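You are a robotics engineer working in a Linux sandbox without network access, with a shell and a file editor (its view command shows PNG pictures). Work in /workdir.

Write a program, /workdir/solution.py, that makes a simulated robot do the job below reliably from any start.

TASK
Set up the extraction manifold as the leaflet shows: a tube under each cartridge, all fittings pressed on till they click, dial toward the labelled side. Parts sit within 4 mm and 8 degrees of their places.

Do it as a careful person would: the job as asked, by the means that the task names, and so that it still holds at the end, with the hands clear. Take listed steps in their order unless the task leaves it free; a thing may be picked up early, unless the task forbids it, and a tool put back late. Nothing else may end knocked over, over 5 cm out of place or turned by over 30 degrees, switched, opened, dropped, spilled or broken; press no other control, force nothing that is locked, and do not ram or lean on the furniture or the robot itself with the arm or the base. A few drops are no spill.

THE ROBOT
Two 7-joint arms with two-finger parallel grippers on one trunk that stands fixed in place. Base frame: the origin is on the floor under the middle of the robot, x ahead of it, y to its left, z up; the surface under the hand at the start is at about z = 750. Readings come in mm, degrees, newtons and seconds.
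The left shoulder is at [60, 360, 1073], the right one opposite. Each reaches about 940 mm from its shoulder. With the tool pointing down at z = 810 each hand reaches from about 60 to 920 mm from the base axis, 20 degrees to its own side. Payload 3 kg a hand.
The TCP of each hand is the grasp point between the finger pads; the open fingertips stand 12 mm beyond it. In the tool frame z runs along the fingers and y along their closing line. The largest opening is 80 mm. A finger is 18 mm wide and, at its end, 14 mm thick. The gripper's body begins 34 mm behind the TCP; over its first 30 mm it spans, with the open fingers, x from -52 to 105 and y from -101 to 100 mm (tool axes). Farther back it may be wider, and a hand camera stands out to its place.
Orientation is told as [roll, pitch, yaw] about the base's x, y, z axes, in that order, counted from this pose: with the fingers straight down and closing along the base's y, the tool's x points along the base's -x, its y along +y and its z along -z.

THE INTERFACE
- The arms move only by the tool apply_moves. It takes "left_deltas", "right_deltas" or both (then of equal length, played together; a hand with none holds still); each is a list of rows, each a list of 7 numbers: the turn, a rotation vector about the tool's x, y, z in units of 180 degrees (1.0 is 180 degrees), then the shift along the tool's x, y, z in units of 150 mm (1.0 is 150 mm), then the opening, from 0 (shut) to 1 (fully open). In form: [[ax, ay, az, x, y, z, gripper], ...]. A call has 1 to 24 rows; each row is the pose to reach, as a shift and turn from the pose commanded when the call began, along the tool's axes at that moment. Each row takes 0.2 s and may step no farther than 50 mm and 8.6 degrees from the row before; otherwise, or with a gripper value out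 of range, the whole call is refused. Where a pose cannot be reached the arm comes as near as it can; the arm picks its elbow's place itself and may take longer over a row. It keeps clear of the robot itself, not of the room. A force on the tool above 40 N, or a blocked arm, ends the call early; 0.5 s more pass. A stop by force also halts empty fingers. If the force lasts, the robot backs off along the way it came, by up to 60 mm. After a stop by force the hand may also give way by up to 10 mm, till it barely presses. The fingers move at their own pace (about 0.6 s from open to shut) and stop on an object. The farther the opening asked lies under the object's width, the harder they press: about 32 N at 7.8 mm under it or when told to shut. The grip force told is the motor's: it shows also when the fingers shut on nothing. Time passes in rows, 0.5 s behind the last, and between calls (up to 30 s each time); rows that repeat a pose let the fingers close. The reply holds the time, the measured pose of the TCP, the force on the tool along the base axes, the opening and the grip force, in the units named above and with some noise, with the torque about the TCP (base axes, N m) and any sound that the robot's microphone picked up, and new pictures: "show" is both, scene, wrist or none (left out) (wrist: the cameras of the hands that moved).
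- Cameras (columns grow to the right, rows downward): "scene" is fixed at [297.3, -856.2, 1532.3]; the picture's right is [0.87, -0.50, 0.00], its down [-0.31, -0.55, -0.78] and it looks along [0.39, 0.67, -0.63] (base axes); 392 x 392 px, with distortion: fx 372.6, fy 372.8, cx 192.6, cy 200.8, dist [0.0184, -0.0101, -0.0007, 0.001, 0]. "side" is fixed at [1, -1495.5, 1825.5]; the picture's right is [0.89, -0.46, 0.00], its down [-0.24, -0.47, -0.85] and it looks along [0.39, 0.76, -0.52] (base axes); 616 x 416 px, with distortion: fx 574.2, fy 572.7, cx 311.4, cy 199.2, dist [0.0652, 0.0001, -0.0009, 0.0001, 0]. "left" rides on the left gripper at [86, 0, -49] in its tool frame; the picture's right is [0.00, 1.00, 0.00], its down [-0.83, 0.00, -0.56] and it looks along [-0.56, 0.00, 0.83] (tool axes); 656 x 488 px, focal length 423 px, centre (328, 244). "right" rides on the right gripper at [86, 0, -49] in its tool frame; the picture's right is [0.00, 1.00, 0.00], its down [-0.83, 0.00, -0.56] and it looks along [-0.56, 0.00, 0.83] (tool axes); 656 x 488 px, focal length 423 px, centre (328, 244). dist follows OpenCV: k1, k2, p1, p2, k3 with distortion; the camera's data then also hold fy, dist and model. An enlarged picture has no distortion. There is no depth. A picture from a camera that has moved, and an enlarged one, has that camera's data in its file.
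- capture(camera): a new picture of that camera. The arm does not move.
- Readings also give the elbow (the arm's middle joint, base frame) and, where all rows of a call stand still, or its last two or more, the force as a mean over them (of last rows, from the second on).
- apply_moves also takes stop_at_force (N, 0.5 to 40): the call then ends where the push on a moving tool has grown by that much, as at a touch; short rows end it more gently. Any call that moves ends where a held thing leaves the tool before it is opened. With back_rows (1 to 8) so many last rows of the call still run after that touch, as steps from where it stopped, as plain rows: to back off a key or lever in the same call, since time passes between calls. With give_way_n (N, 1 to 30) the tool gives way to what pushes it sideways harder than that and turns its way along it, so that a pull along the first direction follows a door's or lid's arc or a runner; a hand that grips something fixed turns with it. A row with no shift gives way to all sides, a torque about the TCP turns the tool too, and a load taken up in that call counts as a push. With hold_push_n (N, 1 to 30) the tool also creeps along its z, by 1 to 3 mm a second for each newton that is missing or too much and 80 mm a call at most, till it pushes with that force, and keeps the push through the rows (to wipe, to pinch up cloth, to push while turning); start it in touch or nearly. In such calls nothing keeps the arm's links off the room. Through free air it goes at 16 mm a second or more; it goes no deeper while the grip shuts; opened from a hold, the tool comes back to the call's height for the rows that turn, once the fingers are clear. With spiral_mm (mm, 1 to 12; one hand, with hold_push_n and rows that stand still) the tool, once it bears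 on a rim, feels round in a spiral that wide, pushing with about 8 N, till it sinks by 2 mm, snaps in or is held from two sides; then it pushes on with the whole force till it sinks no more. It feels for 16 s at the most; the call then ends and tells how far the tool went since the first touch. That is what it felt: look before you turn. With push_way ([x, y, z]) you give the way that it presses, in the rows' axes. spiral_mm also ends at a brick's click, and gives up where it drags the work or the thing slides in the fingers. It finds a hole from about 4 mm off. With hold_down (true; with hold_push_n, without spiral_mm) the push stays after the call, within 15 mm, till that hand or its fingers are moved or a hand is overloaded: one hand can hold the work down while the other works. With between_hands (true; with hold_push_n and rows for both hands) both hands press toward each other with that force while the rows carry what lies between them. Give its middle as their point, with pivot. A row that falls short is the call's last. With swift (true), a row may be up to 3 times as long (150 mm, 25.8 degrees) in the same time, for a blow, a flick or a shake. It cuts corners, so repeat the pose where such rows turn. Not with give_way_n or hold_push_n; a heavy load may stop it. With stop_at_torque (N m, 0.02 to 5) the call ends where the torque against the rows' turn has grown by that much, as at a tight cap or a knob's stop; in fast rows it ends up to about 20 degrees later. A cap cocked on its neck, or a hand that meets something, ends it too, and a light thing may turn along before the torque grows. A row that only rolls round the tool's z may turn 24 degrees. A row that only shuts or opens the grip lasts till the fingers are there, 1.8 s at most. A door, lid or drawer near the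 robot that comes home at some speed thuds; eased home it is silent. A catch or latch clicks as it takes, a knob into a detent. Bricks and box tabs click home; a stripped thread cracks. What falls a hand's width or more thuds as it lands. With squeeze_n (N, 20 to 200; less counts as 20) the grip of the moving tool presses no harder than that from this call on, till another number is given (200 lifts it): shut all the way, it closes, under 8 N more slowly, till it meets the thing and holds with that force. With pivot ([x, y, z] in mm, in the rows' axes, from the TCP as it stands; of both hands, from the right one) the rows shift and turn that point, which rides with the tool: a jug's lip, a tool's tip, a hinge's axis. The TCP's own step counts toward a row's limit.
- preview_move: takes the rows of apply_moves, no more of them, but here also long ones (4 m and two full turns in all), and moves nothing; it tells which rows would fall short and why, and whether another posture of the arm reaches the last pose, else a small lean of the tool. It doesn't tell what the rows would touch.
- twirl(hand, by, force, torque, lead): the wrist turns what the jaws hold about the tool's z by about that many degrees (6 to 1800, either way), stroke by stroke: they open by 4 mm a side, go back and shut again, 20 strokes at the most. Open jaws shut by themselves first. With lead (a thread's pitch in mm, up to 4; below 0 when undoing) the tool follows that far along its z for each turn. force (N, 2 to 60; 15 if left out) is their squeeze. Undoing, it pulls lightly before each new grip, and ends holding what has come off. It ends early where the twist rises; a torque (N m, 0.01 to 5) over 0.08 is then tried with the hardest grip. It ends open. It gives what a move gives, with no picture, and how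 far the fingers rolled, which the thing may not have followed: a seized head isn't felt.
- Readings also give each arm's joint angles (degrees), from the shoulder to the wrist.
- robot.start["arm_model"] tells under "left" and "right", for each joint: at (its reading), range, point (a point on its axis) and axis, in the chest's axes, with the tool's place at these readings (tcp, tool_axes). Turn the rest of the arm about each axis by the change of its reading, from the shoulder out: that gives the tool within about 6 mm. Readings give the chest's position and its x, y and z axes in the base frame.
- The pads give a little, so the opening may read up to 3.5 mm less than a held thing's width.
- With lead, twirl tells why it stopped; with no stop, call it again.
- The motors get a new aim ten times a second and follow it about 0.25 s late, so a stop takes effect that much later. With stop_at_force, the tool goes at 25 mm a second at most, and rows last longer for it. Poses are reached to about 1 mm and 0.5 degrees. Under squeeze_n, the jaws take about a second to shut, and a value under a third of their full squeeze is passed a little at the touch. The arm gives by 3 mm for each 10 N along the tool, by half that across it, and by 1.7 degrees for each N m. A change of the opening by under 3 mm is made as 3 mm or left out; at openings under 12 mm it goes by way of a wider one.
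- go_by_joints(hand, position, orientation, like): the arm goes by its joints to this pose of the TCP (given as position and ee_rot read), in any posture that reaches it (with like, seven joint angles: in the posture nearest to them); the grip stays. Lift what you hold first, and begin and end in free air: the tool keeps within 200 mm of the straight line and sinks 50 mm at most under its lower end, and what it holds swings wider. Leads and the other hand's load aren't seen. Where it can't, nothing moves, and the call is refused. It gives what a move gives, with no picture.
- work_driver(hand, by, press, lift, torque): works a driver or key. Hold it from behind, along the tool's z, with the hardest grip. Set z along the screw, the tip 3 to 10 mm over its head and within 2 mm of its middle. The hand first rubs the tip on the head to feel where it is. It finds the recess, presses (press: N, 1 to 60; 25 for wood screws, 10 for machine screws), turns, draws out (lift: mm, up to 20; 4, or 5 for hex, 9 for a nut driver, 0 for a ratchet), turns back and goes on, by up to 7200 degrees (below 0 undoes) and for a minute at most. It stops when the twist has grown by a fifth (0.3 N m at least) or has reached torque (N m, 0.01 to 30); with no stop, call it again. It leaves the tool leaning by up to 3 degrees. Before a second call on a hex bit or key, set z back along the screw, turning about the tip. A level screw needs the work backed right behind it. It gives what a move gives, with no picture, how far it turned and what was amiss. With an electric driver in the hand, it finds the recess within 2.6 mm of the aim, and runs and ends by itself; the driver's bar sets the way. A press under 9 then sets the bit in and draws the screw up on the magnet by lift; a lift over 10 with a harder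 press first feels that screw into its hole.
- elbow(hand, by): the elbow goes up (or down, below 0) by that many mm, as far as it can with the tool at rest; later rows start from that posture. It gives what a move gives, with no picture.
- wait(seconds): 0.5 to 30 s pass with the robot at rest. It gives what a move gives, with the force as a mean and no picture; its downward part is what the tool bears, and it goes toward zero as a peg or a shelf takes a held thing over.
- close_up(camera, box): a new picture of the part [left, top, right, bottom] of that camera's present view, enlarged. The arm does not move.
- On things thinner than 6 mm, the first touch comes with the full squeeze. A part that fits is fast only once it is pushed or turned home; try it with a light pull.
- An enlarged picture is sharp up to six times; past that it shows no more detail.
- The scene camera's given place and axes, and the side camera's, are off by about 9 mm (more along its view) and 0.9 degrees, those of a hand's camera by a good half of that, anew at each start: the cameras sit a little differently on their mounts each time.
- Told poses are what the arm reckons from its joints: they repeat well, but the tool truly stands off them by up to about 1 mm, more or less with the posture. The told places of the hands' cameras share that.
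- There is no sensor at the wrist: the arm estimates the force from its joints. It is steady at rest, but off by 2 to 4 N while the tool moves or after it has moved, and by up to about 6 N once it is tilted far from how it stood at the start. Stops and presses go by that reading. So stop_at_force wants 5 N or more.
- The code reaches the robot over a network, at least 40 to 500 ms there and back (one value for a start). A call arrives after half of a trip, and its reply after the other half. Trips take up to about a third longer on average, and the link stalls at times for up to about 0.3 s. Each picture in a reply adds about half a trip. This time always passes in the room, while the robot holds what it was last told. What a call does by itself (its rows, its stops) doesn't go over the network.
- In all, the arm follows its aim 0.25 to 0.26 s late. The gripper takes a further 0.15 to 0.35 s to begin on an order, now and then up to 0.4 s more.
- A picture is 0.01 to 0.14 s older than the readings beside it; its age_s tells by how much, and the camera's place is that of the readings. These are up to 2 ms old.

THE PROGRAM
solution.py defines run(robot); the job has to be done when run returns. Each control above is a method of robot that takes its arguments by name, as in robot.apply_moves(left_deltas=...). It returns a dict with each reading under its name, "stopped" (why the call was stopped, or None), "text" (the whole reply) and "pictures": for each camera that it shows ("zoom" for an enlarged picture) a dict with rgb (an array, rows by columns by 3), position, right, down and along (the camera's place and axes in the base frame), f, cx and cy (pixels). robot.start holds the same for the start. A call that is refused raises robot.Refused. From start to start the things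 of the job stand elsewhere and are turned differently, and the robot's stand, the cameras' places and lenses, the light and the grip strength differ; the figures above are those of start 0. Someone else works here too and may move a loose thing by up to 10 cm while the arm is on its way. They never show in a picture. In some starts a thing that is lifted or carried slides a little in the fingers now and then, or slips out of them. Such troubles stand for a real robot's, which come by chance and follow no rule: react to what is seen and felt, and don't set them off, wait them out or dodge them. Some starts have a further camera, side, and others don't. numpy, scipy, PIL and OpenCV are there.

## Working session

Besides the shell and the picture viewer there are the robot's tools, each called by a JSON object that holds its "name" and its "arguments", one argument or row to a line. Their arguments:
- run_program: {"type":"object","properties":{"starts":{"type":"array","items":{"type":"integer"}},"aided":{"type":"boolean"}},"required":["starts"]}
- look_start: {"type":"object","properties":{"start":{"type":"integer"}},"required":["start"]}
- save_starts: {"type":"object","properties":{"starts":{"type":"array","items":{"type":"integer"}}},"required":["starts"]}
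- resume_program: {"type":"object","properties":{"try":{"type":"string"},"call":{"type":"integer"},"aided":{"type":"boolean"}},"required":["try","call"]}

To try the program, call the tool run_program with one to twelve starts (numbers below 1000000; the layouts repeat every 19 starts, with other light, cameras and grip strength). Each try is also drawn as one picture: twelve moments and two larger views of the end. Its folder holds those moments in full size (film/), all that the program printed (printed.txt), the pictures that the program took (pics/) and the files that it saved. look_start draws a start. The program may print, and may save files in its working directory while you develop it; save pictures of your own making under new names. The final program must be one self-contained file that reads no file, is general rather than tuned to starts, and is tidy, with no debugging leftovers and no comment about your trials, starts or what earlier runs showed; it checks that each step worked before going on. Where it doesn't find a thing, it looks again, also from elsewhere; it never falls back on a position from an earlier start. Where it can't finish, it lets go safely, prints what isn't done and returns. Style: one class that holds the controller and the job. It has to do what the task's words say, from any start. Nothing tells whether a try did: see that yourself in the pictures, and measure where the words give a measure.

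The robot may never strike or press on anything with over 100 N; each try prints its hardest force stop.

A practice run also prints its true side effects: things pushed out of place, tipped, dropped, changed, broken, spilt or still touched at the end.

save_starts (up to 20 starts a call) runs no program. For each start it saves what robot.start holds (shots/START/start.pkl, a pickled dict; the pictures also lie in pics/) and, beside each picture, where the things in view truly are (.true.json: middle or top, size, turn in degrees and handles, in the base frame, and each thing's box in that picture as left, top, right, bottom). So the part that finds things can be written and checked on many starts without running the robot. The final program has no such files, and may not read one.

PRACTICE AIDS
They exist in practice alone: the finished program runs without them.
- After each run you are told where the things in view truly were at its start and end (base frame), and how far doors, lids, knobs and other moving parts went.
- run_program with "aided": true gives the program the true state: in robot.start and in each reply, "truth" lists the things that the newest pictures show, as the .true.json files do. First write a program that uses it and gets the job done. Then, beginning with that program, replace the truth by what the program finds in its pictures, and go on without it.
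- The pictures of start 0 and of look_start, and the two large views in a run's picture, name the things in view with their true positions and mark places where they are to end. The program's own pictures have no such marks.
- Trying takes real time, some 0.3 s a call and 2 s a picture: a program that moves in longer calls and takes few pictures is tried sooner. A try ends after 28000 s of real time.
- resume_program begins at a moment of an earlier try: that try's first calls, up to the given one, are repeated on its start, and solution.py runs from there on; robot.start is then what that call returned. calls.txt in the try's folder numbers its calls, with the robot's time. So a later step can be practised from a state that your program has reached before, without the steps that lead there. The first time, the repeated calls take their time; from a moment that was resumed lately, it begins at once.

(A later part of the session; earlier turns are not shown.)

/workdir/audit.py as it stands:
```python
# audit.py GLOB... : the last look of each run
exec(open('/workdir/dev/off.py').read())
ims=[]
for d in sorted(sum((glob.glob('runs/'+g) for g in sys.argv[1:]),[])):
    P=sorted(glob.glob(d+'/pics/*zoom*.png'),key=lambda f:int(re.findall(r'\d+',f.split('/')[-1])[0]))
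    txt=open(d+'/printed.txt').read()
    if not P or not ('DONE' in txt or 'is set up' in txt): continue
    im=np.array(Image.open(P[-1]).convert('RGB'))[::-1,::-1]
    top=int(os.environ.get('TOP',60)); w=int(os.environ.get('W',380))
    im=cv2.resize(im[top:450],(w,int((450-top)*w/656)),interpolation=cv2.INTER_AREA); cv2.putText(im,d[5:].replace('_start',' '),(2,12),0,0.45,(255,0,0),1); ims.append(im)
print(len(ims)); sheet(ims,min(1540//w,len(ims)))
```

```bash
cd /workdir && export OMP_NUM_THREADS=1 && python audit.py '030_*' && cat src/g_work.py
```

```text
10

    # ---- handling

    def close_look(self, hand, name, more=()):
        return self.look(hand, np.vstack([skin(moved(self.pose(name), SHAPES[kind_of(name)]), 50), *more]))

    def check_tank(self, hand):
        """Only the label and the barb tell where the glass is, and they show best from the front."""
        self.travel(hand, self.pose('tank') @ looking((-190, 70, 190), (-47, 45, 20), 0))
        if not self.refit('tank', [self.close_look(hand, 'tank')], UPRIGHT):
            raise RuntimeError('the tank is not where it was')

    def check_at_rest(self, hand, name):
        """Looks closely where a thing stands or lies."""
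        kind, pose = kind_of(name), self.pose(name)
        if upright(pose):
            seen = self.refit(name, [self.close_look(hand, name)], SEATED if kind in NEEDED else UPRIGHT)
        else:
            poses = twins(kind, pose)
            view = self.close_look(hand, name, [carry(each, [(0, 0, 0), (0, 0, GRIP[kind][3])]) for each in poses])
            for shifts in ([(0, 0)], [(8, 0), (-8, 0), (0, 8), (0, -8)]):  # it may have rolled
                found, score = best_fit(kind, [frame(*shift) @ each for shift in shifts for each in poses], [view],
                                        self.shapes([name]), FLAT, (6, 4, 2, 1.2, 1.2))
                seen = score >= CLEAR
                if seen:
                    self.note(name, found)
                    break
        if not seen:
            self.doubted.append(pose)
            self.forget(name)
            raise RuntimeError(f'the {kind} is not where it should be')

    def check_in_jaws(self, hand, name, view):
        """Looks how a thing sits in the jaws; it may have slid or turned between the pads."""
        kind, tool, others = kind_of(name), self.pose(hand), self.shapes([name])
        by_rim = kind == 'gauge' and self.state[hand + '_opening'] > 30
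        tight, loose = (np.r_[slack, ROLL] if by_rim else slack for slack in (IN_JAWS, SLID))
        pose, score = best_fit(kind, spun(kind, self.pose(name)), [view], others, tight, (4, 2, 1.2, 1.2), tool)
        if score < FIRM:
            slid = [tool @ frame(x, 0, z, pitch=pitch) @ self.things[name][1]
                    for x in (0, -6, 6) for z in (3, -3, 9) for pitch in (0, -15, 15, -30, 30, -45, 45)]
            other, _ = best_fit(kind, slid, [view], others, loose, (5, 3, 2), tool)
            other, better = best_fit(kind, spun(kind, other), [view], others, loose, (4, 2, 1.2, 1.2), tool)
            edges, other_edges = (len(outline(kind, each, view, view.hand + others)[0]) for each in (pose, other))
            honest = better * other_edges > 0.85 * score * edges  # not better by hiding what doesn't fit
            if honest and better > max(score + 0.1, SURE):
                pose, score = other, better
        if score < SEEN:
            raise RuntimeError(f'the {kind} is not seen in the jaws')
        self.note(name, pose, hand)

    def take(self, move):
        """Takes hold of the thing; tells False, with nothing touched, if it lies otherwise than was thought."""
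        name, hand, way = move.name, move.hand, move.grip
        if hand != self.working:
            self.park(self.working)
        self.working, self.opening[hand] = hand, way.opening
        if 'tank' in (name, move.host):
            self.check_tank(hand)
        planned = self.pose(name) @ way.take
        self.attempt = planned
        self.travel(hand, planned @ frame(z=-60))
        if name != 'tank':
            self.check_at_rest(hand, name)
        tool = self.pose(name) @ way.take
        if np.any(np.greater(gap(tool, planned), (4, 8))):
            return False
        tool = frame(*tool[:2, 3], planned[2, 3], untwist(tool @ inv(planned))[5]) @ frame(*-planned[:3, 3]) @ planned
        if (self.move(hand, tool @ frame(z=-25), 20) or self.move(hand, tool, 8, stop_at_force=10)
                or (inv(tool) @ self.pose(hand))[2, 3] < -3):
            self.move(hand, tool @ frame(z=-60))
            raise RuntimeError(f'the hand met something on its way to the {kind_of(name)}')
        off = untwist(inv(self.pose(hand)) @ self.pose(name) @ way.take)
        if not -4 < self.set_jaws(hand, 0) - way.width < 2.5:
            self.set_jaws(hand, way.opening)
            self.move(hand, tool @ frame(z=-60))
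            raise RuntimeError(f'the {kind_of(name)} was missed')
        self.things[name], self.taken_at = (hand, twist(off * [1, 0, 1, 0, 1, 0]) @ inv(way.held)), tool
        return True

    def holding(self, move, seat, height):
        """The tool pose that holds the thing so high over its seat."""
        return raised(seat, height) @ inv(self.things[move.name][1])

    def aim(self, move):
        """Brings the thing just over the mouth, looking from two heights; gives its seat, or None if it has slid."""
        name, hand, host = move.name, move.hand, move.host
        seat, views = self.pose(host) @ move.seat, []
        mouth = frame(*raised(seat, move.depth)[:3, 3])
        self.attempt = self.holding(move, seat, 0)
        if not upright(seat):
            self.travel(hand, self.holding(move, seat, 18), move.lift)
            return seat
        for height in (45 if move.depth and host == 'rack' else 18, 4) if move.depth else (18,):
            if views:
                self.move(hand, self.holding(move, seat, move.depth + height), 15)
            else:
                self.travel(hand, self.holding(move, seat, move.depth + height), move.lift)
            rim = carry(mouth, list(itertools.product((-15, 15), (-35, 35), [0])))
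            views.append(self.close_look(hand, name, [rim]))
            self.check_in_jaws(hand, name, views[-1])
            if np.any(np.greater(gap(inv(self.things[name][1]), move.grip.held), (4, 5))):
                return None
            views[-1].hand += moved(self.pose(name), SHAPES[kind_of(name)])
            if move.depth and host != 'carrier':
                slack, least = (LABEL_BELOW, FAINT) if host == 'tank' else (NEAR_MOUTH, SEEN)
                others = self.shapes([name, host])
                pose, score = fit(kind_of(host), self.pose(host), views, others, slack, axes=mouth)
                if score < least and host == 'rack':
                    pose, score = fit(host, self.pose(host), views, others, OFF_MOUTH, (8, 6, 4, 2, 1.2, 1.2), mouth)
                if score >= least:
                    seat = pose @ move.seat
                elif 0 < score < (FAINT / 2 if host in ('tank', 'rack') else SEEN):
                    raise RuntimeError(f'the {kind_of(host)} is not where it was')
        if move.depth and host != 'rack':
            self.shift(host, frame(*(seat - self.pose(host) @ move.seat)[:2, 3]) @ self.pose(host))
        return seat

    def ease(self, hand):
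        """Takes back the push that the arm, like a spring, still holds."""
        if self.state[hand + '_ft_force'][2] > 4:
            self.move(hand, raised(self.pose(hand), 0.3 * self.state[hand + '_ft_force'][2]))

    def insert(self, move, seat):
        """Lowers the thing into its seat, feeling round for the way in where it bears on a rim. Tells if it is home."""
        def height():
            return self.pose(move.name)[2, 3] - seat[2, 3]

        def lower(to, **options):
            self.move(hand, raised(self.pose(hand), to - height()), 8, **options)

        hand = move.hand
        if not move.depth:
            self.move(hand, self.holding(move, seat, 0.7), 8, stop_at_force=8)
            return True
        aim, spirals = move.depth - 4, 0
        self.move(hand, self.holding(move, seat, aim), 5)
        for _ in range(5):
            if height() > aim + 2:
                if spirals == 2:
                    break
                self.ease(hand)
                self.play({hand: [self.pose(hand)] * 4}, hold_push_n=8, spiral_mm=4,
                          push_way=(-self.pose(hand)[2, :3]).tolist())
                self.ease(hand)
                spirals += 1
            if height() > 10:
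                lower(3, stop_at_force=12)
            aim = max(height() - 5, -1)
            lower(aim)
            if height() < 4:
                return True
        return False

    def press(self, move, seat):
        """Pushes a fitting straight home, harder at each go unless it bears on the rim. Tells if it has clicked."""
        for force in (24, 33, 38):
            rows = [self.holding(move, seat, height) for height in np.linspace(move.depth + 2, -18, 24)]
            self.play({move.hand: rows}, stop_at_force=force)
            if any(sound in self.state.get('heard', '') for sound in ('snap', 'click')):
                self.clicked = self.next_step()[0]
                return True
            if self.pose(move.name)[2, 3] > seat[2, 3] + move.depth - 1.5:
                break
            self.move(move.hand, self.holding(move, seat, move.depth + 2), 8)
        return False

    def let_go(self, hand, name):
        """Opens the jaws, the wider the more room there is, and rises."""
        self.ease(hand)
        tool, solids = self.pose(hand), self.obstacles([name])
        least, *wider = (min(80, round(self.state[hand + '_opening']) + PLAY + more) for more in (1, 5, 9, 13))
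        roomy = [opening for opening in wider if all(room_around(raised(tool, height), balls, solids, 3) >= 3
                                                     for height in (0, 15, 30) for balls in hand_balls(opening)[:2])]
        self.set_jaws(hand, max([least, *roomy]))
        self.move(hand, raised(self.pose(hand), 45), 20)

    def put(self, move):
        """Brings the held thing to its seat and lets go; tells False, still holding it, if it has slid in the jaws."""
        name, hand, seat = move.name, move.hand, self.aim(move)
        if seat is None:
            return False
        if not (self.press if move.host != 'rack' and kind_of(name) in FITTINGS else self.insert)(move, seat):
            self.move(hand, self.holding(move, seat, move.depth + 15))
            raise RuntimeError(f'the {kind_of(name)} does not go in')
        self.things[name] = move.host, move.seat
        self.let_go(hand, name)
        self.check_at_rest(hand, name)
        if move.host == 'tank':  # what sits in the glass shows better where that is
            found, self.things[name] = self.pose(name), (move.host, move.seat)
            self.shift(name, found)
        return True

    def sweep(self, name, move):
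        """Pushes a lying thing along the bench with the held stick, and looks where it has got to."""
        hand, seat = move.hand, self.aim(move)
        if seat is None:
            return
        begin, there = self.holding(move, seat, 0), self.pose(name)[:3, 3] + move.way / 2
        self.spent.append(begin)
        if not self.move(hand, begin, 8, stop_at_force=6):
            self.move(hand, frame(*move.way) @ begin, 8, stop_at_force=6)
            self.move(hand, frame(*unit(move.way) * -4) @ self.pose(hand))
        self.move(hand, raised(self.pose(hand), 45), 20)
        self.forget(name)
        tools = np.array([frame(*there, yaw) @ looking((-90, side, 270), (0, side, 0))
                          for yaw in range(-90, 91, 30) for side in (75, -75)])
        easiest, *_ = next(self.feasible(hand, tools, np.zeros(len(tools)), 30, self.obstacles(), 10), [0])
        self.travel(hand, tools[easiest])
        self.find(kind_of(name), self.lying(kind_of(name), [self.look(hand)]))
        if name not in self.things:
            raise RuntimeError(f'the {kind_of(name)} is out of sight')

    def draw(self, move):
        """Slides the tank along the bench, its front wall lifted a little."""
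        hand, start = move.hand, self.pose(move.hand)
        goal = frame(*(self.pose('rack') @ move.seat - self.pose('tank'))[:2, 3]) @ start
        self.play({hand: [raised(start, 3), *glide([raised(start, 3), raised(goal, 3)], 4, 6), goal]})
        shift, carried = frame(*(self.pose(hand) - start)[:2, 3]), self.pose(hand) @ inv(start)
        self.note('tank', shift @ inv(carried) @ self.pose('tank'))
        self.let_go(hand, 'tank')

    # ---- the whole job

    def survey(self):
        self.opening = dict.fromkeys(HANDS, 80)
        views = self.overview()
        for hand in () if self.surveys else HANDS:
            self.mount[hand] = camera_mount(views[hand])
        self.surveys += 1
        self.find_all([view for pair in zip(*views.values()) for view in pair])
        self.park('left' if self.working == 'right' else 'right')

    def set_down(self, hand, name):
        """Sets a thing down by feel, however it is held: a big one where it was taken, a small one in the open."""
        tool, solids = self.taken_at, self.obstacles()
        if kind_of(name) in NEEDED:
            places = list(itertools.product((-45, -65, -85), range(-260, 300, 20)))
            wheel = kind_of(name) == 'gauge' and self.state[hand + '_opening'] < 30
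            stance = frame(yaw=90) if wheel else frame(pitch=20)  # to roll along the bench's edge, or fall away from it
            spots = np.array([self.pose('rack') @ frame(x, y, 14) @ stance @ DOWN for x, y in places])
            costs = [-room_around(spot, np.array([[0, 0, -20, -1e-6]]), solids, 70) / 10 - x / 40
                     for spot, (x, _) in zip(spots, places)]
            tool = spots[next(self.feasible(hand, spots, np.array(costs), 30, solids, 100), [np.argmin(costs)])[0]]
        self.travel(hand, raised(tool, 110), 15)
        self.move(hand, tool, 8, stop_at_force=6)
        self.forget(name)
        self.let_go(hand, name)

    def free_hand(self):
        """Puts away what the hand holds, in the rack if that can be done."""
        hand = self.working
        for name in self.held_by(hand):
            if self.set_jaws(hand, 0) < 5:
                self.forget(name)
                continue
            move, self.in_trouble = None if self.in_trouble == name else self.to_rack(name, self.pose(name), None), name
            if not (move and self.put(move)):
                self.set_down(hand, name)
        self.in_trouble = None
        if self.surveys:
            self.travel(hand, PARKING[hand], 30)

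    def do_step(self):
        """Makes moves until the next step is done."""
        number, step = self.next_step()
        for _ in range(MOST_MOVES):
            move = self.plan(step)
            if (self.held_by(move.hand) or self.take(move)) and move.act(move) and move.host != 'rack':
                self.placed[number] = move.name
                return
        raise RuntimeError(f'no way was found to bring a {step[0]} to its place')

    def push_down(self, top):
        """Presses on a thing's top with the shut fingertips."""
        tools = np.array([top @ frame(z=27, yaw=spin) @ DOWN for spin in range(0, 360, 90)])
        for hand in sorted(HANDS, key=lambda hand: hand != self.working):
            for k, _, _ in self.feasible(hand, tools, np.zeros(len(tools)), 0, self.obstacles(), 10):
                if hand != self.working:
                    self.park(self.working)
                self.working, self.opening[hand] = hand, 0
                self.travel(hand, tools[k])
                self.move(hand, raised(tools[k], -32), 2, stop_at_force=24)
                self.move(hand, raised(tools[k], 20))
                return

    def inspect(self):
        """Looks the dial and the row of cartridges over, and presses home any that stands proud of the others."""
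        names = [name for _, name in sorted(self.placed.items()) if kind_of(name) == 'cartridge']
        seats = [self.pose('lid') @ frame(y=y, z=49) for y in PLACES[:5]]
        self.travel(self.working, self.pose('lid') @ looking((-160, 14, 215), (0, 14, 85), 0))
        view = self.look(self.working, np.vstack([carry(seat, [(0, 0, 0), (0, 0, 80)]) for seat in seats]))
        number, gauge = max(self.placed.items())
        if dial_proof(self.pose('lid') @ STEPS[number][2], view, self.shapes([gauge])) < -0.35:
            del self.placed[number]
            raise RuntimeError('the dial faces away from the label')
        fits = [fit('cartridge', seat, [view], self.shapes([name]), IN_ROW, axes=seat)
                for name, seat in zip(names, seats)]
        level = np.median([pose[2, 3] for pose, _ in fits])
        for name, (pose, score) in zip(names, fits):
            if score < FAINT / 2:
                self.forget(name)
                raise RuntimeError('a cartridge has come off')
            if pose[2, 3] > level + 1.1:
                self.push_down(pose @ frame(z=GRIP['cartridge'][3]))

    def build(self):
        """Goes through the steps. After a setback it frees the hand and looks the bench over again."""
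        setbacks = collections.Counter()
        while len(self.placed) < len(STEPS):
            try:
                self.free_hand()
                self.survey()
                while len(self.placed) < len(STEPS):
                    self.do_step()
                self.inspect()
            except Exception as trouble:
                self.report(trouble)
                self.spent += [] if self.attempt is None else [self.attempt]
                self.attempt = None
                setbacks[len(self.placed)] += 1
                if setbacks[len(self.placed)] > MOST_SETBACKS:
                    return

    def report(self, trouble):
        print(f'Setback: {trouble}.')

    def finish(self):
        """Leaves the hands empty and clear, and tells what isn't done."""
        for _ in range(3):
            try:
                self.free_hand()
                break
            except Exception as trouble:
                self.report(trouble)
        left = collections.Counter(kind for step, (kind, *_) in enumerate(STEPS) if step not in self.placed)
        if left:
            print('Not in place: ' + ', '.join(f'{number} x {kind}' for kind, number in left.items()))
        else:
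            print('The manifold is set up.')


def run(robot):
    job = ManifoldJob(robot)
    job.build()
    job.finish()
```

View /workdir/v.png

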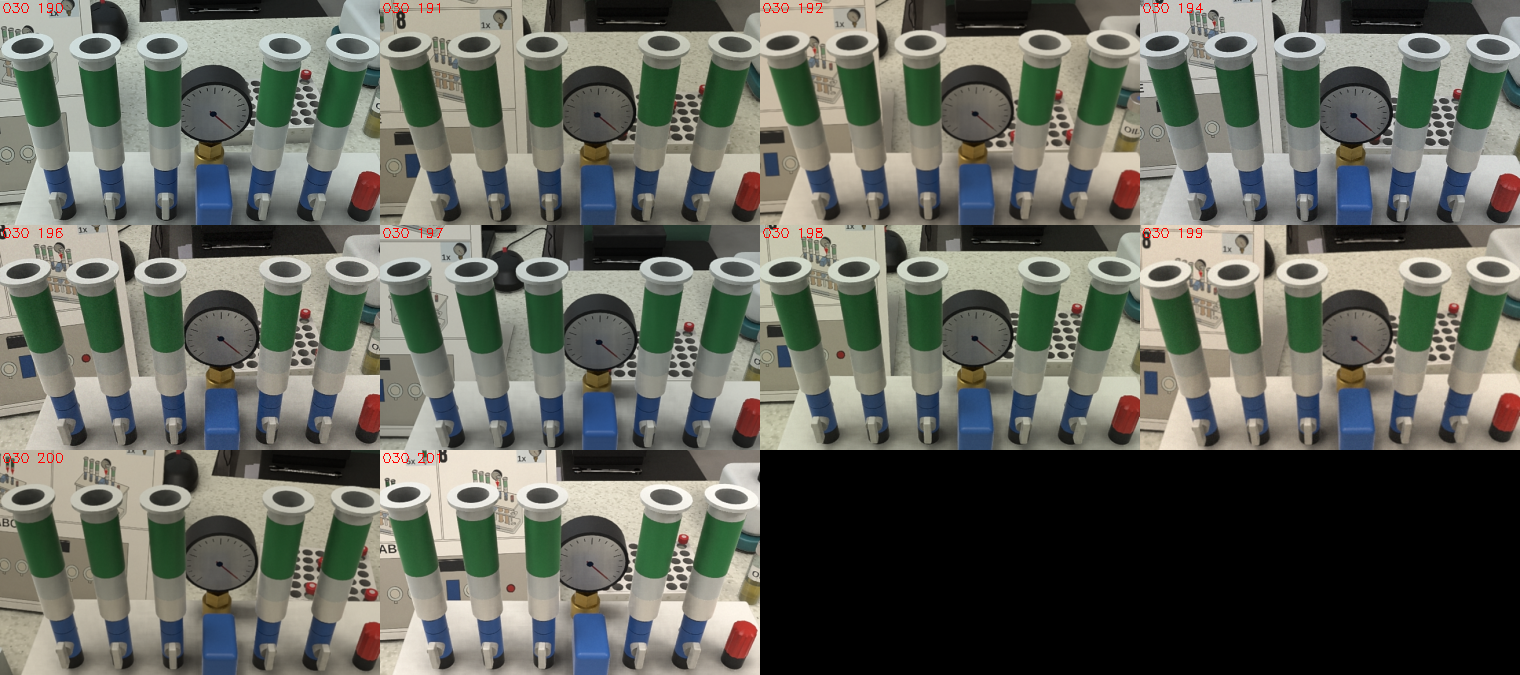

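{"name": "run_program", "arguments": {
  "starts": [193,202,203,204,205,206,207,208,209,210,211,212]
}}

```text
start 193: the program ran to its end; ended at 1049 s after 657 calls; force stops 0; side effects: none; picture: runs/031_start193/film.png
truly, at the start (base frame, mm): glass manifold tank middle [666.0, -155.0, 811.0], turned -88.0 degrees; white tube carrier middle [577.0, -438.0, 805.0], turned -89.0 degrees; white manifold lid middle [692.0, -437.0, 775.0], turned -89.0 degrees; amber test tube middle [696.0, 244.0, 804.0], turned -90.0 degrees; amber test tube middle [696.0, 202.0, 804.0], turned -90.0 degrees; amber test tube middle [696.0, 160.0, 804.0], turned -90.0 degrees; amber test tube middle [696.0, 118.0, 804.0], turned -90.0 degrees; amber test tube middle [696.0, 76.0, 804.0], turned -90.0 degrees; blue stopcock middle [515.0, 240.0, 755.0], turned -2.0 degrees; green sorbent cartridge middle [464.0, 268.0, 759.0], turned 99.0 degrees; blue stopcock middle [553.0, -116.0, 755.0], turned 116.0 degrees; green sorbent cartridge middle [474.0, 129.0, 759.0], turned 50.0 degrees; blue stopcock middle [465.0, 29.0, 755.0], turned -19.0 degrees; green sorbent cartridge middle [630.0, 160.0, 792.0], turned -90.0 degrees; blue stopcock middle [511.0, -44.0, 755.0], turned 131.0 degrees; green sorbent cartridge middle [630.0, 118.0, 792.0], turned -90.0 degrees
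truly, at the end (base frame, mm): glass manifold tank middle [599.0, -148.0, 811.0], turned -87.0 degrees; white tube carrier middle [600.0, -158.0, 809.0], turned -87.0 degrees; white manifold lid middle [601.0, -159.0, 885.0], turned -87.0 degrees; amber test tube middle [603.0, -210.0, 812.0], turned -147.0 degrees; amber test tube middle [601.0, -184.0, 812.0], turned -96.0 degrees; amber test tube middle [598.0, -132.0, 812.0], turned -132.0 degrees; amber test tube middle [597.0, -105.0, 812.0], turned -88.0 degrees; amber test tube middle [596.0, -78.0, 812.0], turned -72.0 degrees; blue stopcock middle [600.0, -212.0, 902.0], turned -86.0 degrees; green sorbent cartridge middle [602.0, -184.0, 950.0], turned 110.0 degrees; blue stopcock middle [593.0, -78.0, 902.0], turned -86.0 degrees; green sorbent cartridge middle [599.0, -134.0, 950.0], turned 37.0 degrees; blue stopcock middle [594.0, -106.0, 902.0], turned -88.0 degrees; green sorbent cartridge middle [604.0, -211.0, 950.0], turned -44.0 degrees; blue stopcock middle [596.0, -134.0, 902.0], turned -84.0 degrees; green sorbent cartridge middle [598.0, -106.0, 950.0], turned -90.0 degrees
TROUBLE step 0 call 61 the tank is not where it was
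TROUBLE step 7 call 329 a thing has slipped out of the jaws
DONE t1049

start 202: the program ran to its end; ended at 1025 s after 650 calls; force stops 0; side effects: none; picture: runs/031_start202/film.png
truly, at the start (base frame, mm): glass manifold tank middle [575.0, -106.0, 811.0], turned -93.0 degrees; white tube carrier middle [483.0, -391.0, 805.0], turned -90.0 degrees; white manifold lid middle [598.0, -392.0, 775.0], turned -90.0 degrees; amber test tube middle [596.0, 294.0, 804.0], turned -90.0 degrees; amber test tube middle [596.0, 252.0, 804.0], turned -90.0 degrees; amber test tube middle [596.0, 210.0, 804.0], turned -90.0 degrees; amber test tube middle [596.0, 168.0, 804.0], turned -90.0 degrees; amber test tube middle [596.0, 126.0, 804.0], turned -90.0 degrees; blue stopcock middle [382.0, 210.0, 755.0], turned 67.0 degrees; green sorbent cartridge middle [378.0, -31.0, 759.0], turned -72.0 degrees; blue stopcock middle [522.0, 32.0, 755.0], turned -91.0 degrees; green sorbent cartridge middle [385.0, 308.0, 759.0], turned 90.0 degrees; blue stopcock middle [418.0, 181.0, 757.0], turned -171.0 degrees; green sorbent cartridge middle [530.0, 210.0, 792.0], turned -90.0 degrees; blue stopcock middle [482.0, -100.0, 755.0], turned 103.0 degrees; green sorbent cartridge middle [530.0, 168.0, 792.0], turned -90.0 degrees
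truly, at the end (base frame, mm): glass manifold tank middle [575.0, -106.0, 811.0], turned -93.0 degrees; white tube carrier middle [576.0, -118.0, 809.0], turned -93.0 degrees; white manifold lid middle [576.0, -116.0, 885.0], turned -93.0 degrees; amber test tube middle [573.0, -171.0, 812.0], turned -92.0 degrees; amber test tube middle [575.0, -142.0, 812.0], turned -137.0 degrees; amber test tube middle [578.0, -92.0, 812.0], turned -108.0 degrees; amber test tube middle [580.0, -65.0, 812.0], turned -93.0 degrees; amber test tube middle [581.0, -37.0, 812.0], turned -93.0 degrees; blue stopcock middle [570.0, -169.0, 902.0], turned -93.0 degrees; green sorbent cartridge middle [577.0, -91.0, 950.0], turned 145.0 degrees; blue stopcock middle [576.0, -35.0, 902.0], turned -94.0 degrees; green sorbent cartridge middle [575.0, -141.0, 950.0], turned 58.0 degrees; blue stopcock middle [571.0, -141.0, 902.0], turned -94.0 degrees; green sorbent cartridge middle [574.0, -169.0, 950.0], turned -169.0 degrees; blue stopcock middle [574.0, -91.0, 902.0], turned -94.0 degrees; green sorbent cartridge middle [578.0, -63.0, 950.0], turned -105.0 degrees
DONE t1025

start 203: the program ran to its end; ended at 1018 s after 587 calls; force stops 0; side effects: none; picture: runs/031_start203/film.png
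truly, at the start (base frame, mm): glass manifold tank middle [674.0, -219.0, 811.0], turned -88.0 degrees; white tube carrier middle [588.0, -498.0, 805.0], turned -94.0 degrees; white manifold lid middle [703.0, -505.0, 775.0], turned -94.0 degrees; amber test tube middle [696.0, 194.0, 804.0], turned -90.0 degrees; amber test tube middle [696.0, 152.0, 804.0], turned -90.0 degrees; amber test tube middle [696.0, 110.0, 804.0], turned -90.0 degrees; amber test tube middle [696.0, 68.0, 804.0], turned -90.0 degrees; amber test tube middle [696.0, 26.0, 804.0], turned -90.0 degrees; blue stopcock middle [512.0, -98.0, 755.0], turned 178.0 degrees; green sorbent cartridge middle [508.0, -195.0, 759.0], turned -97.0 degrees; blue stopcock middle [498.0, -10.0, 755.0], turned 47.0 degrees; green sorbent cartridge middle [499.0, 83.0, 759.0], turned -106.0 degrees; blue stopcock middle [479.0, -63.0, 755.0], turned 24.0 degrees; green sorbent cartridge middle [630.0, 110.0, 792.0], turned -90.0 degrees; blue stopcock middle [485.0, 168.0, 755.0], turned 28.0 degrees; green sorbent cartridge middle [630.0, 68.0, 792.0], turned -90.0 degrees
truly, at the end (base frame, mm): glass manifold tank middle [675.0, -219.0, 811.0], turned -88.0 degrees; white tube carrier middle [676.0, -230.0, 809.0], turned -88.0 degrees; white manifold lid middle [676.0, -230.0, 885.0], turned -88.0 degrees; amber test tube middle [678.0, -284.0, 812.0], turned -44.0 degrees; amber test tube middle [677.0, -254.0, 812.0], turned -42.0 degrees; amber test tube middle [676.0, -205.0, 812.0], turned -134.0 degrees; amber test tube middle [674.0, -178.0, 812.0], turned -69.0 degrees; amber test tube middle [673.0, -149.0, 812.0], turned -72.0 degrees; blue stopcock middle [671.0, -177.0, 902.0],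 turned -88.0 degrees; green sorbent cartridge middle [675.0, -205.0, 950.0], turned -87.0 degrees; blue stopcock middle [673.0, -255.0, 902.0], turned -89.0 degrees; green sorbent cartridge middle [677.0, -255.0, 950.0], turned 122.0 degrees; blue stopcock middle [672.0, -205.0, 902.0], turned -87.0 degrees; green sorbent cartridge middle [678.0, -283.0, 950.0], turned -57.0 degrees; blue stopcock middle [674.0, -283.0, 902.0], turned -85.0 degrees; green sorbent cartridge middle [674.0, -177.0, 950.0], turned -105.0 degrees
TROUBLE step 0 call 25 the stopcock was missed
DONE t1018

start 204: the program ran to its end; ended at 1391 s after 828 calls; force stops 0; side effects: none; picture: runs/031_start204/film.png
truly, at the start (base frame, mm): glass manifold tank middle [772.0, -151.0, 811.0], turned -92.0 degrees; white tube carrier middle [687.0, -478.0, 805.0], turned -68.0 degrees; white manifold lid middle [794.0, -435.0, 775.0], turned -68.0 degrees; amber test tube middle [796.0, 244.0, 804.0], turned -90.0 degrees; amber test tube middle [796.0, 202.0, 804.0], turned -90.0 degrees; amber test tube middle [796.0, 160.0, 804.0], turned -90.0 degrees; amber test tube middle [796.0, 118.0, 804.0], turned -90.0 degrees; amber test tube middle [796.0, 76.0, 804.0], turned -90.0 degrees; blue stopcock middle [709.0, 313.0, 755.0], turned -177.0 degrees; green sorbent cartridge middle [616.0, 250.0, 759.0], turned -106.0 degrees; blue stopcock middle [641.0, 344.0, 755.0], turned 148.0 degrees; green sorbent cartridge middle [747.0, -1.0, 759.0], turned -114.0 degrees; blue stopcock middle [655.0, -28.0, 755.0], turned -1.0 degrees; green sorbent cartridge middle [730.0, 160.0, 792.0], turned -90.0 degrees; blue stopcock middle [626.0, -172.0, 755.0], turned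 46.0 degrees; green sorbent cartridge middle [730.0, 118.0, 792.0], turned -90.0 degrees
truly, at the end (base frame, mm): glass manifold tank middle [737.0, -160.0, 811.0], turned -92.0 degrees; white tube carrier middle [737.0, -172.0, 809.0], turned -92.0 degrees; white manifold lid middle [737.0, -170.0, 885.0], turned -92.0 degrees; amber test tube middle [735.0, -226.0, 812.0], turned -79.0 degrees; amber test tube middle [736.0, -198.0, 812.0], turned -78.0 degrees; amber test tube middle [738.0, -148.0, 812.0], turned -78.0 degrees; amber test tube middle [739.0, -120.0, 812.0], turned -109.0 degrees; amber test tube middle [740.0, -92.0, 812.0], turned -107.0 degrees; blue stopcock middle [733.0, -194.0, 903.0], turned -93.0 degrees; green sorbent cartridge middle [736.0, -221.0, 950.0], turned 146.0 degrees; blue stopcock middle [732.0, -222.0, 903.0], turned -93.0 degrees; green sorbent cartridge middle [736.0, -194.0, 950.0], turned 114.0 degrees; blue stopcock middle [737.0, -89.0, 902.0], turned -92.0 degrees; green sorbent cartridge middle [738.0, -144.0, 950.0], turned -67.0 degrees; blue stopcock middle [736.0, -116.0, 902.0], turned -95.0 degrees; green sorbent cartridge middle [739.0, -117.0, 950.0], turned -95.0 degrees
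TROUBLE step 18 call 708 a thing has slipped out of the jaws
TROUBLE step 18 call 725 no gauge is to be seen
TROUBLE step 18 call 741 no gauge is to be seen
TROUBLE step 18 call 757 no gauge can be reached
TROUBLE step 18 call 773 no gauge is to be seen
TROUBLE step 18 call 789 no gauge is to be seen
TROUBLE step 18 call 807 no gauge is to be seen
TROUBLE step 18 call 825 no gauge is to be seen
FAILED gave up step 18 t1391

start 205: the program ran to its end; ended at 969 s after 550 calls; force stops 0; side effects: none; picture: runs/031_start205/film.png
truly, at the start (base frame, mm): glass manifold tank middle [624.0, -101.0, 811.0], turned -96.0 degrees; white tube carrier middle [533.0, -401.0, 805.0], turned -81.0 degrees; white manifold lid middle [646.0, -382.0, 775.0], turned -81.0 degrees; amber test tube middle [646.0, 294.0, 804.0], turned -90.0 degrees; amber test tube middle [646.0, 252.0, 804.0], turned -90.0 degrees; amber test tube middle [646.0, 210.0, 804.0], turned -90.0 degrees; amber test tube middle [646.0, 168.0, 804.0], turned -90.0 degrees; amber test tube middle [646.0, 126.0, 804.0], turned -90.0 degrees; blue stopcock middle [505.0, -28.0, 755.0], turned -38.0 degrees; green sorbent cartridge middle [400.0, 271.0, 757.0], turned 103.0 degrees; blue stopcock middle [412.0, 93.0, 755.0], turned -15.0 degrees; green sorbent cartridge middle [582.0, 360.0, 759.0], turned -21.0 degrees; blue stopcock middle [443.0, -81.0, 755.0], turned 155.0 degrees; green sorbent cartridge middle [580.0, 210.0, 792.0], turned -90.0 degrees; blue stopcock middle [510.0, -200.0, 755.0], turned 63.0 degrees; green sorbent cartridge middle [580.0, 168.0, 792.0], turned -90.0 degrees
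truly, at the end (base frame, mm): glass manifold tank middle [624.0, -101.0, 811.0], turned -96.0 degrees; white tube carrier middle [624.0, -111.0, 809.0], turned -96.0 degrees; white manifold lid middle [624.0, -113.0, 885.0], turned -96.0 degrees; amber test tube middle [618.0, -164.0, 812.0], turned -111.0 degrees; amber test tube middle [621.0, -136.0, 812.0], turned -142.0 degrees; amber test tube middle [627.0, -87.0, 812.0], turned -111.0 degrees; amber test tube middle [630.0, -59.0, 812.0], turned -95.0 degrees; amber test tube middle [633.0, -31.0, 812.0], turned -97.0 degrees; blue stopcock middle [623.0, -88.0, 902.0], turned -95.0 degrees; green sorbent cartridge middle [626.0, -89.0, 950.0], turned -111.0 degrees; blue stopcock middle [618.0, -138.0, 903.0], turned -95.0 degrees; green sorbent cartridge middle [621.0, -139.0, 950.0], turned 71.0 degrees; blue stopcock middle [615.0, -166.0, 903.0], turned -96.0 degrees; green sorbent cartridge middle [618.0, -167.0, 950.0], turned -171.0 degrees; blue stopcock middle [629.0, -32.0, 902.0], turned -96.0 degrees; green sorbent cartridge middle [629.0, -61.0, 950.0], turned -123.0 degrees
DONE t968

start 206: the program ran to its end; ended at 1009 s after 624 calls; force stops 0; side effects: none; picture: runs/031_start206/film.png
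truly, at the start (base frame, mm): glass manifold tank middle [620.0, -250.0, 811.0], turned -90.0 degrees; white tube carrier middle [525.0, -578.0, 805.0], turned -70.0 degrees; white manifold lid middle [634.0, -539.0, 775.0], turned -70.0 degrees; amber test tube middle [646.0, 144.0, 804.0], turned -90.0 degrees; amber test tube middle [646.0, 102.0, 804.0], turned -90.0 degrees; amber test tube middle [646.0, 60.0, 804.0], turned -90.0 degrees; amber test tube middle [646.0, 18.0, 804.0], turned -90.0 degrees; amber test tube middle [646.0, -24.0, 804.0], turned -90.0 degrees; blue stopcock middle [504.0, -122.0, 755.0], turned -171.0 degrees; green sorbent cartridge middle [466.0, -177.0, 759.0], turned 13.0 degrees; blue stopcock middle [504.0, 213.0, 755.0], turned -5.0 degrees; green sorbent cartridge middle [437.0, -89.0, 759.0], turned -114.0 degrees; blue stopcock middle [603.0, -111.0, 755.0], turned -81.0 degrees; green sorbent cartridge middle [580.0, 60.0, 792.0], turned -90.0 degrees; blue stopcock middle [451.0, -296.0, 755.0], turned 11.0 degrees; green sorbent cartridge middle [580.0, 18.0, 792.0], turned -90.0 degrees
truly, at the end (base frame, mm): glass manifold tank middle [620.0, -250.0, 811.0], turned -90.0 degrees; white tube carrier middle [619.0, -262.0, 809.0], turned -90.0 degrees; white manifold lid middle [621.0, -260.0, 885.0], turned -90.0 degrees; amber test tube middle [619.0, -316.0, 812.0], turned -91.0 degrees; amber test tube middle [619.0, -287.0, 812.0], turned -91.0 degrees; amber test tube middle [619.0, -238.0, 812.0], turned -91.0 degrees; amber test tube middle [619.0, -209.0, 812.0], turned -76.0 degrees; amber test tube middle [619.0, -182.0, 812.0], turned -75.0 degrees; blue stopcock middle [618.0, -285.0, 903.0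], turned -90.0 degrees; green sorbent cartridge middle [621.0, -235.0, 950.0], turned -135.0 degrees; blue stopcock middle [618.0, -313.0, 902.0], turned -89.0 degrees; green sorbent cartridge middle [621.0, -285.0, 950.0], turned -138.0 degrees; blue stopcock middle [618.0, -179.0, 902.0], turned -91.0 degrees; green sorbent cartridge middle [621.0, -313.0, 950.0], turned -46.0 degrees; blue stopcock middle [618.0, -207.0, 903.0], turned -91.0 degrees; green sorbent cartridge middle [621.0, -207.0, 950.0], turned -108.0 degrees
TROUBLE step 11 call 364 the hand met something on its way to the stopcock
DONE t1009

start 207: the program ran to its end; ended at 967 s after 561 calls; force stops 0; side effects: none; picture: runs/031_start207/film.png
truly, at the start (base frame, mm): glass manifold tank middle [718.0, -231.0, 811.0], turned -92.0 degrees; white tube carrier middle [620.0, -553.0, 805.0], turned -89.0 degrees; white manifold lid middle [735.0, -551.0, 775.0], turned -89.0 degrees; amber test tube middle [746.0, 144.0, 804.0], turned -90.0 degrees; amber test tube middle [746.0, 102.0, 804.0], turned -90.0 degrees; amber test tube middle [746.0, 60.0, 804.0], turned -90.0 degrees; amber test tube middle [746.0, 18.0, 804.0], turned -90.0 degrees; amber test tube middle [746.0, -24.0, 804.0], turned -90.0 degrees; blue stopcock middle [694.0, 226.0, 755.0], turned 2.0 degrees; green sorbent cartridge middle [535.0, 138.0, 759.0], turned -80.0 degrees; blue stopcock middle [532.0, -78.0, 755.0], turned 128.0 degrees; green sorbent cartridge middle [592.0, -213.0, 759.0], turned 24.0 degrees; blue stopcock middle [590.0, 199.0, 755.0], turned 89.0 degrees; green sorbent cartridge middle [680.0, 60.0, 792.0], turned -90.0 degrees; blue stopcock middle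 [528.0, 56.0, 755.0], turned -56.0 degrees; green sorbent cartridge middle [680.0, 18.0, 792.0], turned -90.0 degrees
truly, at the end (base frame, mm): glass manifold tank middle [719.0, -231.0, 811.0], turned -92.0 degrees; white tube carrier middle [719.0, -243.0, 809.0], turned -92.0 degrees; white manifold lid middle [719.0, -241.0, 885.0], turned -92.0 degrees; amber test tube middle [717.0, -297.0, 812.0], turned -61.0 degrees; amber test tube middle [718.0, -269.0, 812.0], turned -62.0 degrees; amber test tube middle [719.0, -218.0, 812.0], turned 133.0 degrees; amber test tube middle [721.0, -190.0, 812.0], turned -77.0 degrees; amber test tube middle [721.0, -163.0, 812.0], turned -78.0 degrees; blue stopcock middle [714.0, -294.0, 902.0], turned -91.0 degrees; green sorbent cartridge middle [719.0, -266.0, 950.0], turned 43.0 degrees; blue stopcock middle [716.0, -216.0, 902.0], turned -90.0 degrees; green sorbent cartridge middle [718.0, -294.0, 950.0], turned -167.0 degrees; blue stopcock middle [715.0, -266.0, 902.0], turned -91.0 degrees; green sorbent cartridge middle [720.0, -216.0, 950.0], turned -62.0 degrees; blue stopcock middle [718.0, -160.0, 902.0], turned -91.0 degrees; green sorbent cartridge middle [721.0, -188.0, 950.0], turned -109.0 degrees
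DONE t967

start 208: the program ran to its end; ended at 1445 s after 657 calls; force stops 0; side effects: none; picture: runs/031_start208/film.png
truly, at the start (base frame, mm): glass manifold tank middle [773.0, -207.0, 811.0], turned -89.0 degrees; white tube carrier middle [687.0, -484.0, 805.0], turned -89.0 degrees; white manifold lid middle [802.0, -482.0, 775.0], turned -89.0 degrees; amber test tube middle [796.0, 194.0, 804.0], turned -90.0 degrees; amber test tube middle [796.0, 152.0, 804.0], turned -90.0 degrees; amber test tube middle [796.0, 110.0, 804.0], turned -90.0 degrees; amber test tube middle [796.0, 68.0, 804.0], turned -90.0 degrees; amber test tube middle [796.0, 26.0, 804.0], turned -90.0 degrees; blue stopcock middle [592.0, 147.0, 755.0], turned -9.0 degrees; green sorbent cartridge middle [737.0, 288.0, 759.0], turned -162.0 degrees; blue stopcock middle [567.0, 257.0, 755.0], turned -176.0 degrees; green sorbent cartridge middle [672.0, -82.0, 759.0], turned -165.0 degrees; blue stopcock middle [579.0, -42.0, 755.0], turned 52.0 degrees; green sorbent cartridge middle [730.0, 110.0, 792.0], turned -90.0 degrees; blue stopcock middle [670.0, -153.0, 755.0], turned -46.0 degrees; green sorbent cartridge middle [730.0, 68.0, 792.0], turned -90.0 degrees
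truly, at the end (base frame, mm): glass manifold tank middle [747.0, -211.0, 811.0], turned -89.0 degrees; white tube carrier middle [748.0, -223.0, 809.0], turned -89.0 degrees; white manifold lid middle [748.0, -223.0, 885.0], turned -89.0 degrees; amber test tube middle [749.0, -277.0, 812.0], turned -72.0 degrees; amber test tube middle [748.0, -249.0, 812.0], turned -72.0 degrees; amber test tube middle [747.0, -198.0, 812.0], turned 165.0 degrees; amber test tube middle [747.0, -171.0, 812.0], turned -43.0 degrees; amber test tube middle [746.0, -143.0, 812.0], turned -58.0 degrees; blue stopcock middle [744.0, -170.0, 902.0], turned -89.0 degrees; green sorbent cartridge middle [749.0, -248.0, 950.0], turned -119.0 degrees; blue stopcock middle [745.0, -198.0, 902.0], turned -88.0 degrees; green sorbent cartridge middle [748.0, -198.0, 950.0], turned 89.0 degrees; blue stopcock middle [746.0, -276.0, 902.0], turned -90.0 degrees; green sorbent cartridge middle [749.0, -276.0, 950.0], turned -75.0 degrees; blue stopcock middle [744.0, -142.0, 902.0], turned -90.0 degrees; green sorbent cartridge middle [747.0, -170.0, 950.0], turned -92.0 degrees
DONE t1445

start 209: the program ran to its end; ended at 1256 s after 665 calls; force stops 0; side effects: none; picture: runs/031_start209/film.png
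truly, at the start (base frame, mm): glass manifold tank middle [772.0, -186.0, 811.0], turned -94.0 degrees; white tube carrier middle [681.0, -486.0, 805.0], turned -93.0 degrees; white manifold lid middle [796.0, -493.0, 775.0], turned -93.0 degrees; amber test tube middle [796.0, 194.0, 804.0], turned -90.0 degrees; amber test tube middle [796.0, 152.0, 804.0], turned -90.0 degrees; amber test tube middle [796.0, 110.0, 804.0], turned -90.0 degrees; amber test tube middle [796.0, 68.0, 804.0], turned -90.0 degrees; amber test tube middle [796.0, 26.0, 804.0], turned -90.0 degrees; blue stopcock middle [662.0, 274.0, 755.0], turned 30.0 degrees; green sorbent cartridge middle [587.0, -226.0, 759.0], turned -54.0 degrees; blue stopcock middle [595.0, 26.0, 755.0], turned -19.0 degrees; green sorbent cartridge middle [587.0, 83.0, 759.0], turned -179.0 degrees; blue stopcock middle [622.0, 159.0, 755.0], turned 12.0 degrees; green sorbent cartridge middle [730.0, 110.0, 792.0], turned -90.0 degrees; blue stopcock middle [637.0, -125.0, 755.0], turned 107.0 degrees; green sorbent cartridge middle [730.0, 68.0, 792.0], turned -90.0 degrees
truly, at the end (base frame, mm): glass manifold tank middle [745.0, -191.0, 811.0], turned -94.0 degrees; white tube carrier middle [745.0, -203.0, 809.0], turned -94.0 degrees; white manifold lid middle [745.0, -201.0, 885.0], turned -94.0 degrees; amber test tube middle [742.0, -257.0, 812.0], turned -76.0 degrees; amber test tube middle [744.0, -228.0, 812.0], turned -79.0 degrees; amber test tube middle [748.0, -178.0, 812.0], turned 161.0 degrees; amber test tube middle [749.0, -151.0, 812.0], turned -49.0 degrees; amber test tube middle [750.0, -123.0, 812.0], turned -65.0 degrees; blue stopcock middle [738.0, -254.0, 902.0],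 turned -94.0 degrees; green sorbent cartridge middle [747.0, -175.0, 950.0], turned -141.0 degrees; blue stopcock middle [745.0, -148.0, 902.0], turned -93.0 degrees; green sorbent cartridge middle [744.0, -225.0, 950.0], turned 161.0 degrees; blue stopcock middle [740.0, -225.0, 903.0], turned -94.0 degrees; green sorbent cartridge middle [742.0, -254.0, 950.0], turned -97.0 degrees; blue stopcock middle [744.0, -176.0, 903.0], turned -94.0 degrees; green sorbent cartridge middle [749.0, -148.0, 950.0], turned -95.0 degrees
DONE t1256

start 210: the program ran to its end; ended at 1168 s after 666 calls; force stops 0; side effects: none; picture: runs/031_start210/film.png
truly, at the start (base frame, mm): glass manifold tank middle [770.0, -300.0, 811.0], turned -90.0 degrees; white tube carrier middle [680.0, -619.0, 805.0], turned -84.0 degrees; white manifold lid middle [794.0, -607.0, 775.0], turned -84.0 degrees; amber test tube middle [796.0, 94.0, 804.0], turned -90.0 degrees; amber test tube middle [796.0, 52.0, 804.0], turned -90.0 degrees; amber test tube middle [796.0, 10.0, 804.0], turned -90.0 degrees; amber test tube middle [796.0, -32.0, 804.0], turned -90.0 degrees; amber test tube middle [796.0, -74.0, 804.0], turned -90.0 degrees; blue stopcock middle [776.0, -164.0, 755.0], turned -29.0 degrees; green sorbent cartridge middle [589.0, 161.0, 759.0], turned -40.0 degrees; blue stopcock middle [600.0, 80.0, 755.0], turned 15.0 degrees; green sorbent cartridge middle [587.0, -7.0, 759.0], turned -35.0 degrees; blue stopcock middle [667.0, -304.0, 755.0], turned 167.0 degrees; green sorbent cartridge middle [730.0, 10.0, 792.0], turned -90.0 degrees; blue stopcock middle [686.0, 143.0, 755.0], turned -101.0 degrees; green sorbent cartridge middle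 [730.0, -32.0, 792.0], turned -90.0 degrees
truly, at the end (base frame, mm): glass manifold tank middle [759.0, -301.0, 811.0], turned -90.0 degrees; white tube carrier middle [759.0, -312.0, 809.0], turned -89.0 degrees; white manifold lid middle [760.0, -311.0, 885.0], turned -90.0 degrees; amber test tube middle [760.0, -366.0, 812.0], turned -28.0 degrees; amber test tube middle [759.0, -338.0, 812.0], turned -44.0 degrees; amber test tube middle [759.0, -288.0, 812.0], turned 125.0 degrees; amber test tube middle [759.0, -260.0, 812.0], turned -44.0 degrees; amber test tube middle [758.0, -232.0, 812.0], turned -74.0 degrees; blue stopcock middle [757.0, -230.0, 902.0], turned -92.0 degrees; green sorbent cartridge middle [760.0, -336.0, 950.0], turned -140.0 degrees; blue stopcock middle [757.0, -336.0, 903.0], turned -89.0 degrees; green sorbent cartridge middle [760.0, -286.0, 950.0], turned -105.0 degrees; blue stopcock middle [757.0, -258.0, 902.0], turned -89.0 degrees; green sorbent cartridge middle [761.0, -364.0, 950.0], turned -61.0 degrees; blue stopcock middle [757.0, -364.0, 903.0], turned -88.0 degrees; green sorbent cartridge middle [760.0, -258.0, 950.0], turned -107.0 degrees
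TROUBLE step 12 call 492 the plug does not go in
DONE t1168

start 211: the program ran to its end; ended at 1374 s after 768 calls; force stops 0; side effects: none; picture: runs/031_start211/film.png
truly, at the start (base frame, mm): glass manifold tank middle [671.0, -225.0, 811.0], turned -91.0 degrees; white tube carrier middle [563.0, -502.0, 805.0], turned -88.0 degrees; white manifold lid middle [678.0, -498.0, 775.0], turned -88.0 degrees; amber test tube middle [696.0, 194.0, 804.0], turned -90.0 degrees; amber test tube middle [696.0, 152.0, 804.0], turned -90.0 degrees; amber test tube middle [696.0, 110.0, 804.0], turned -90.0 degrees; amber test tube middle [696.0, 68.0, 804.0], turned -90.0 degrees; amber test tube middle [696.0, 26.0, 804.0], turned -90.0 degrees; blue stopcock middle [669.0, 250.0, 755.0], turned 59.0 degrees; green sorbent cartridge middle [481.0, -72.0, 759.0], turned 6.0 degrees; blue stopcock middle [494.0, 2.0, 755.0], turned -118.0 degrees; green sorbent cartridge middle [480.0, -118.0, 759.0], turned 173.0 degrees; blue stopcock middle [521.0, -301.0, 755.0], turned -108.0 degrees; green sorbent cartridge middle [630.0, 110.0, 792.0], turned -90.0 degrees; blue stopcock middle [459.0, 131.0, 755.0], turned -175.0 degrees; green sorbent cartridge middle [630.0, 68.0, 792.0], turned -90.0 degrees
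truly, at the end (base frame, mm): glass manifold tank middle [672.0, -225.0, 811.0], turned -91.0 degrees; white tube carrier middle [671.0, -237.0, 809.0], turned -91.0 degrees; white manifold lid middle [673.0, -236.0, 885.0], turned -91.0 degrees; amber test tube middle [670.0, -291.0, 812.0], turned -47.0 degrees; amber test tube middle [670.0, -263.0, 812.0], turned -46.0 degrees; amber test tube middle [671.0, -212.0, 812.0], turned -138.0 degrees; amber test tube middle [672.0, -184.0, 812.0], turned -76.0 degrees; amber test tube middle [673.0, -157.0, 812.0], turned -77.0 degrees; blue stopcock middle [669.0, -261.0, 902.0], turned -92.0 degrees; green sorbent cartridge middle [673.0, -211.0, 950.0], turned 120.0 degrees; blue stopcock middle [670.0, -183.0, 902.0], turned -90.0 degrees; green sorbent cartridge middle [672.0, -261.0, 950.0], turned 133.0 degrees; blue stopcock middle [671.0, -155.0, 902.0], turned -90.0 degrees; green sorbent cartridge middle [672.0, -289.0, 950.0], turned -49.0 degrees; blue stopcock middle [670.0, -211.0, 902.0], turned -90.0 degrees; green sorbent cartridge middle [674.0, -183.0, 950.0], turned -108.0 degrees
TROUBLE step 9 call 273 a thing has slipped out of the jaws
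TROUBLE step 10 call 378 the stopcock does not go in
TROUBLE step 10 call 395 the stopcock does not go in
TROUBLE step 11 call 461 no stopcock is to be seen
TROUBLE step 11 call 477 no stopcock is to be seen
TROUBLE step 11 call 495 no stopcock is to be seen
TROUBLE step 11 call 513 no stopcock is to be seen
TROUBLE step 11 call 531 no stopcock is to be seen
DONE t1374

start 212: the program ran to its end; ended at 918 s after 576 calls; force stops 0; side effects: none; picture: runs/031_start212/film.png
truly, at the start (base frame, mm): glass manifold tank middle [666.0, -155.0, 811.0], turned -88.0 degrees; white tube carrier middle [577.0, -438.0, 805.0], turned -89.0 degrees; white manifold lid middle [692.0, -437.0, 775.0], turned -89.0 degrees; amber test tube middle [696.0, 244.0, 804.0], turned -90.0 degrees; amber test tube middle [696.0, 202.0, 804.0], turned -90.0 degrees; amber test tube middle [696.0, 160.0, 804.0], turned -90.0 degrees; amber test tube middle [696.0, 118.0, 804.0], turned -90.0 degrees; amber test tube middle [696.0, 76.0, 804.0], turned -90.0 degrees; blue stopcock middle [515.0, 240.0, 755.0], turned -2.0 degrees; green sorbent cartridge middle [464.0, 268.0, 759.0], turned 99.0 degrees; blue stopcock middle [553.0, -116.0, 755.0], turned 116.0 degrees; green sorbent cartridge middle [474.0, 129.0, 759.0], turned 50.0 degrees; blue stopcock middle [465.0, 29.0, 755.0], turned -19.0 degrees; green sorbent cartridge middle [630.0, 160.0, 792.0], turned -90.0 degrees; blue stopcock middle [511.0, -44.0, 755.0], turned 131.0 degrees; green sorbent cartridge middle [630.0, 118.0, 792.0], turned -90.0 degrees
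truly, at the end (base frame, mm): glass manifold tank middle [667.0, -155.0, 811.0], turned -88.0 degrees; white tube carrier middle [667.0, -167.0, 809.0], turned -88.0 degrees; white manifold lid middle [668.0, -166.0, 885.0], turned -88.0 degrees; amber test tube middle [670.0, -221.0, 812.0], turned -88.0 degrees; amber test tube middle [668.0, -193.0, 812.0], turned -58.0 degrees; amber test tube middle [666.0, -142.0, 812.0], turned -103.0 degrees; amber test tube middle [665.0, -114.0, 812.0], turned -88.0 degrees; amber test tube middle [665.0, -87.0, 812.0], turned -73.0 degrees; blue stopcock middle [666.0, -219.0, 902.0], turned -89.0 degrees; green sorbent cartridge middle [669.0, -191.0, 950.0], turned 89.0 degrees; blue stopcock middle [662.0, -85.0, 902.0], turned -89.0 degrees; green sorbent cartridge middle [667.0, -141.0, 950.0], turned 104.0 degrees; blue stopcock middle [663.0, -113.0, 902.0], turned -86.0 degrees; green sorbent cartridge middle [670.0, -218.0, 950.0], turned -45.0 degrees; blue stopcock middle [666.0, -191.0, 902.0], turned -89.0 degrees; green sorbent cartridge middle [666.0, -113.0, 950.0], turned -101.0 degrees
DONE t918
```

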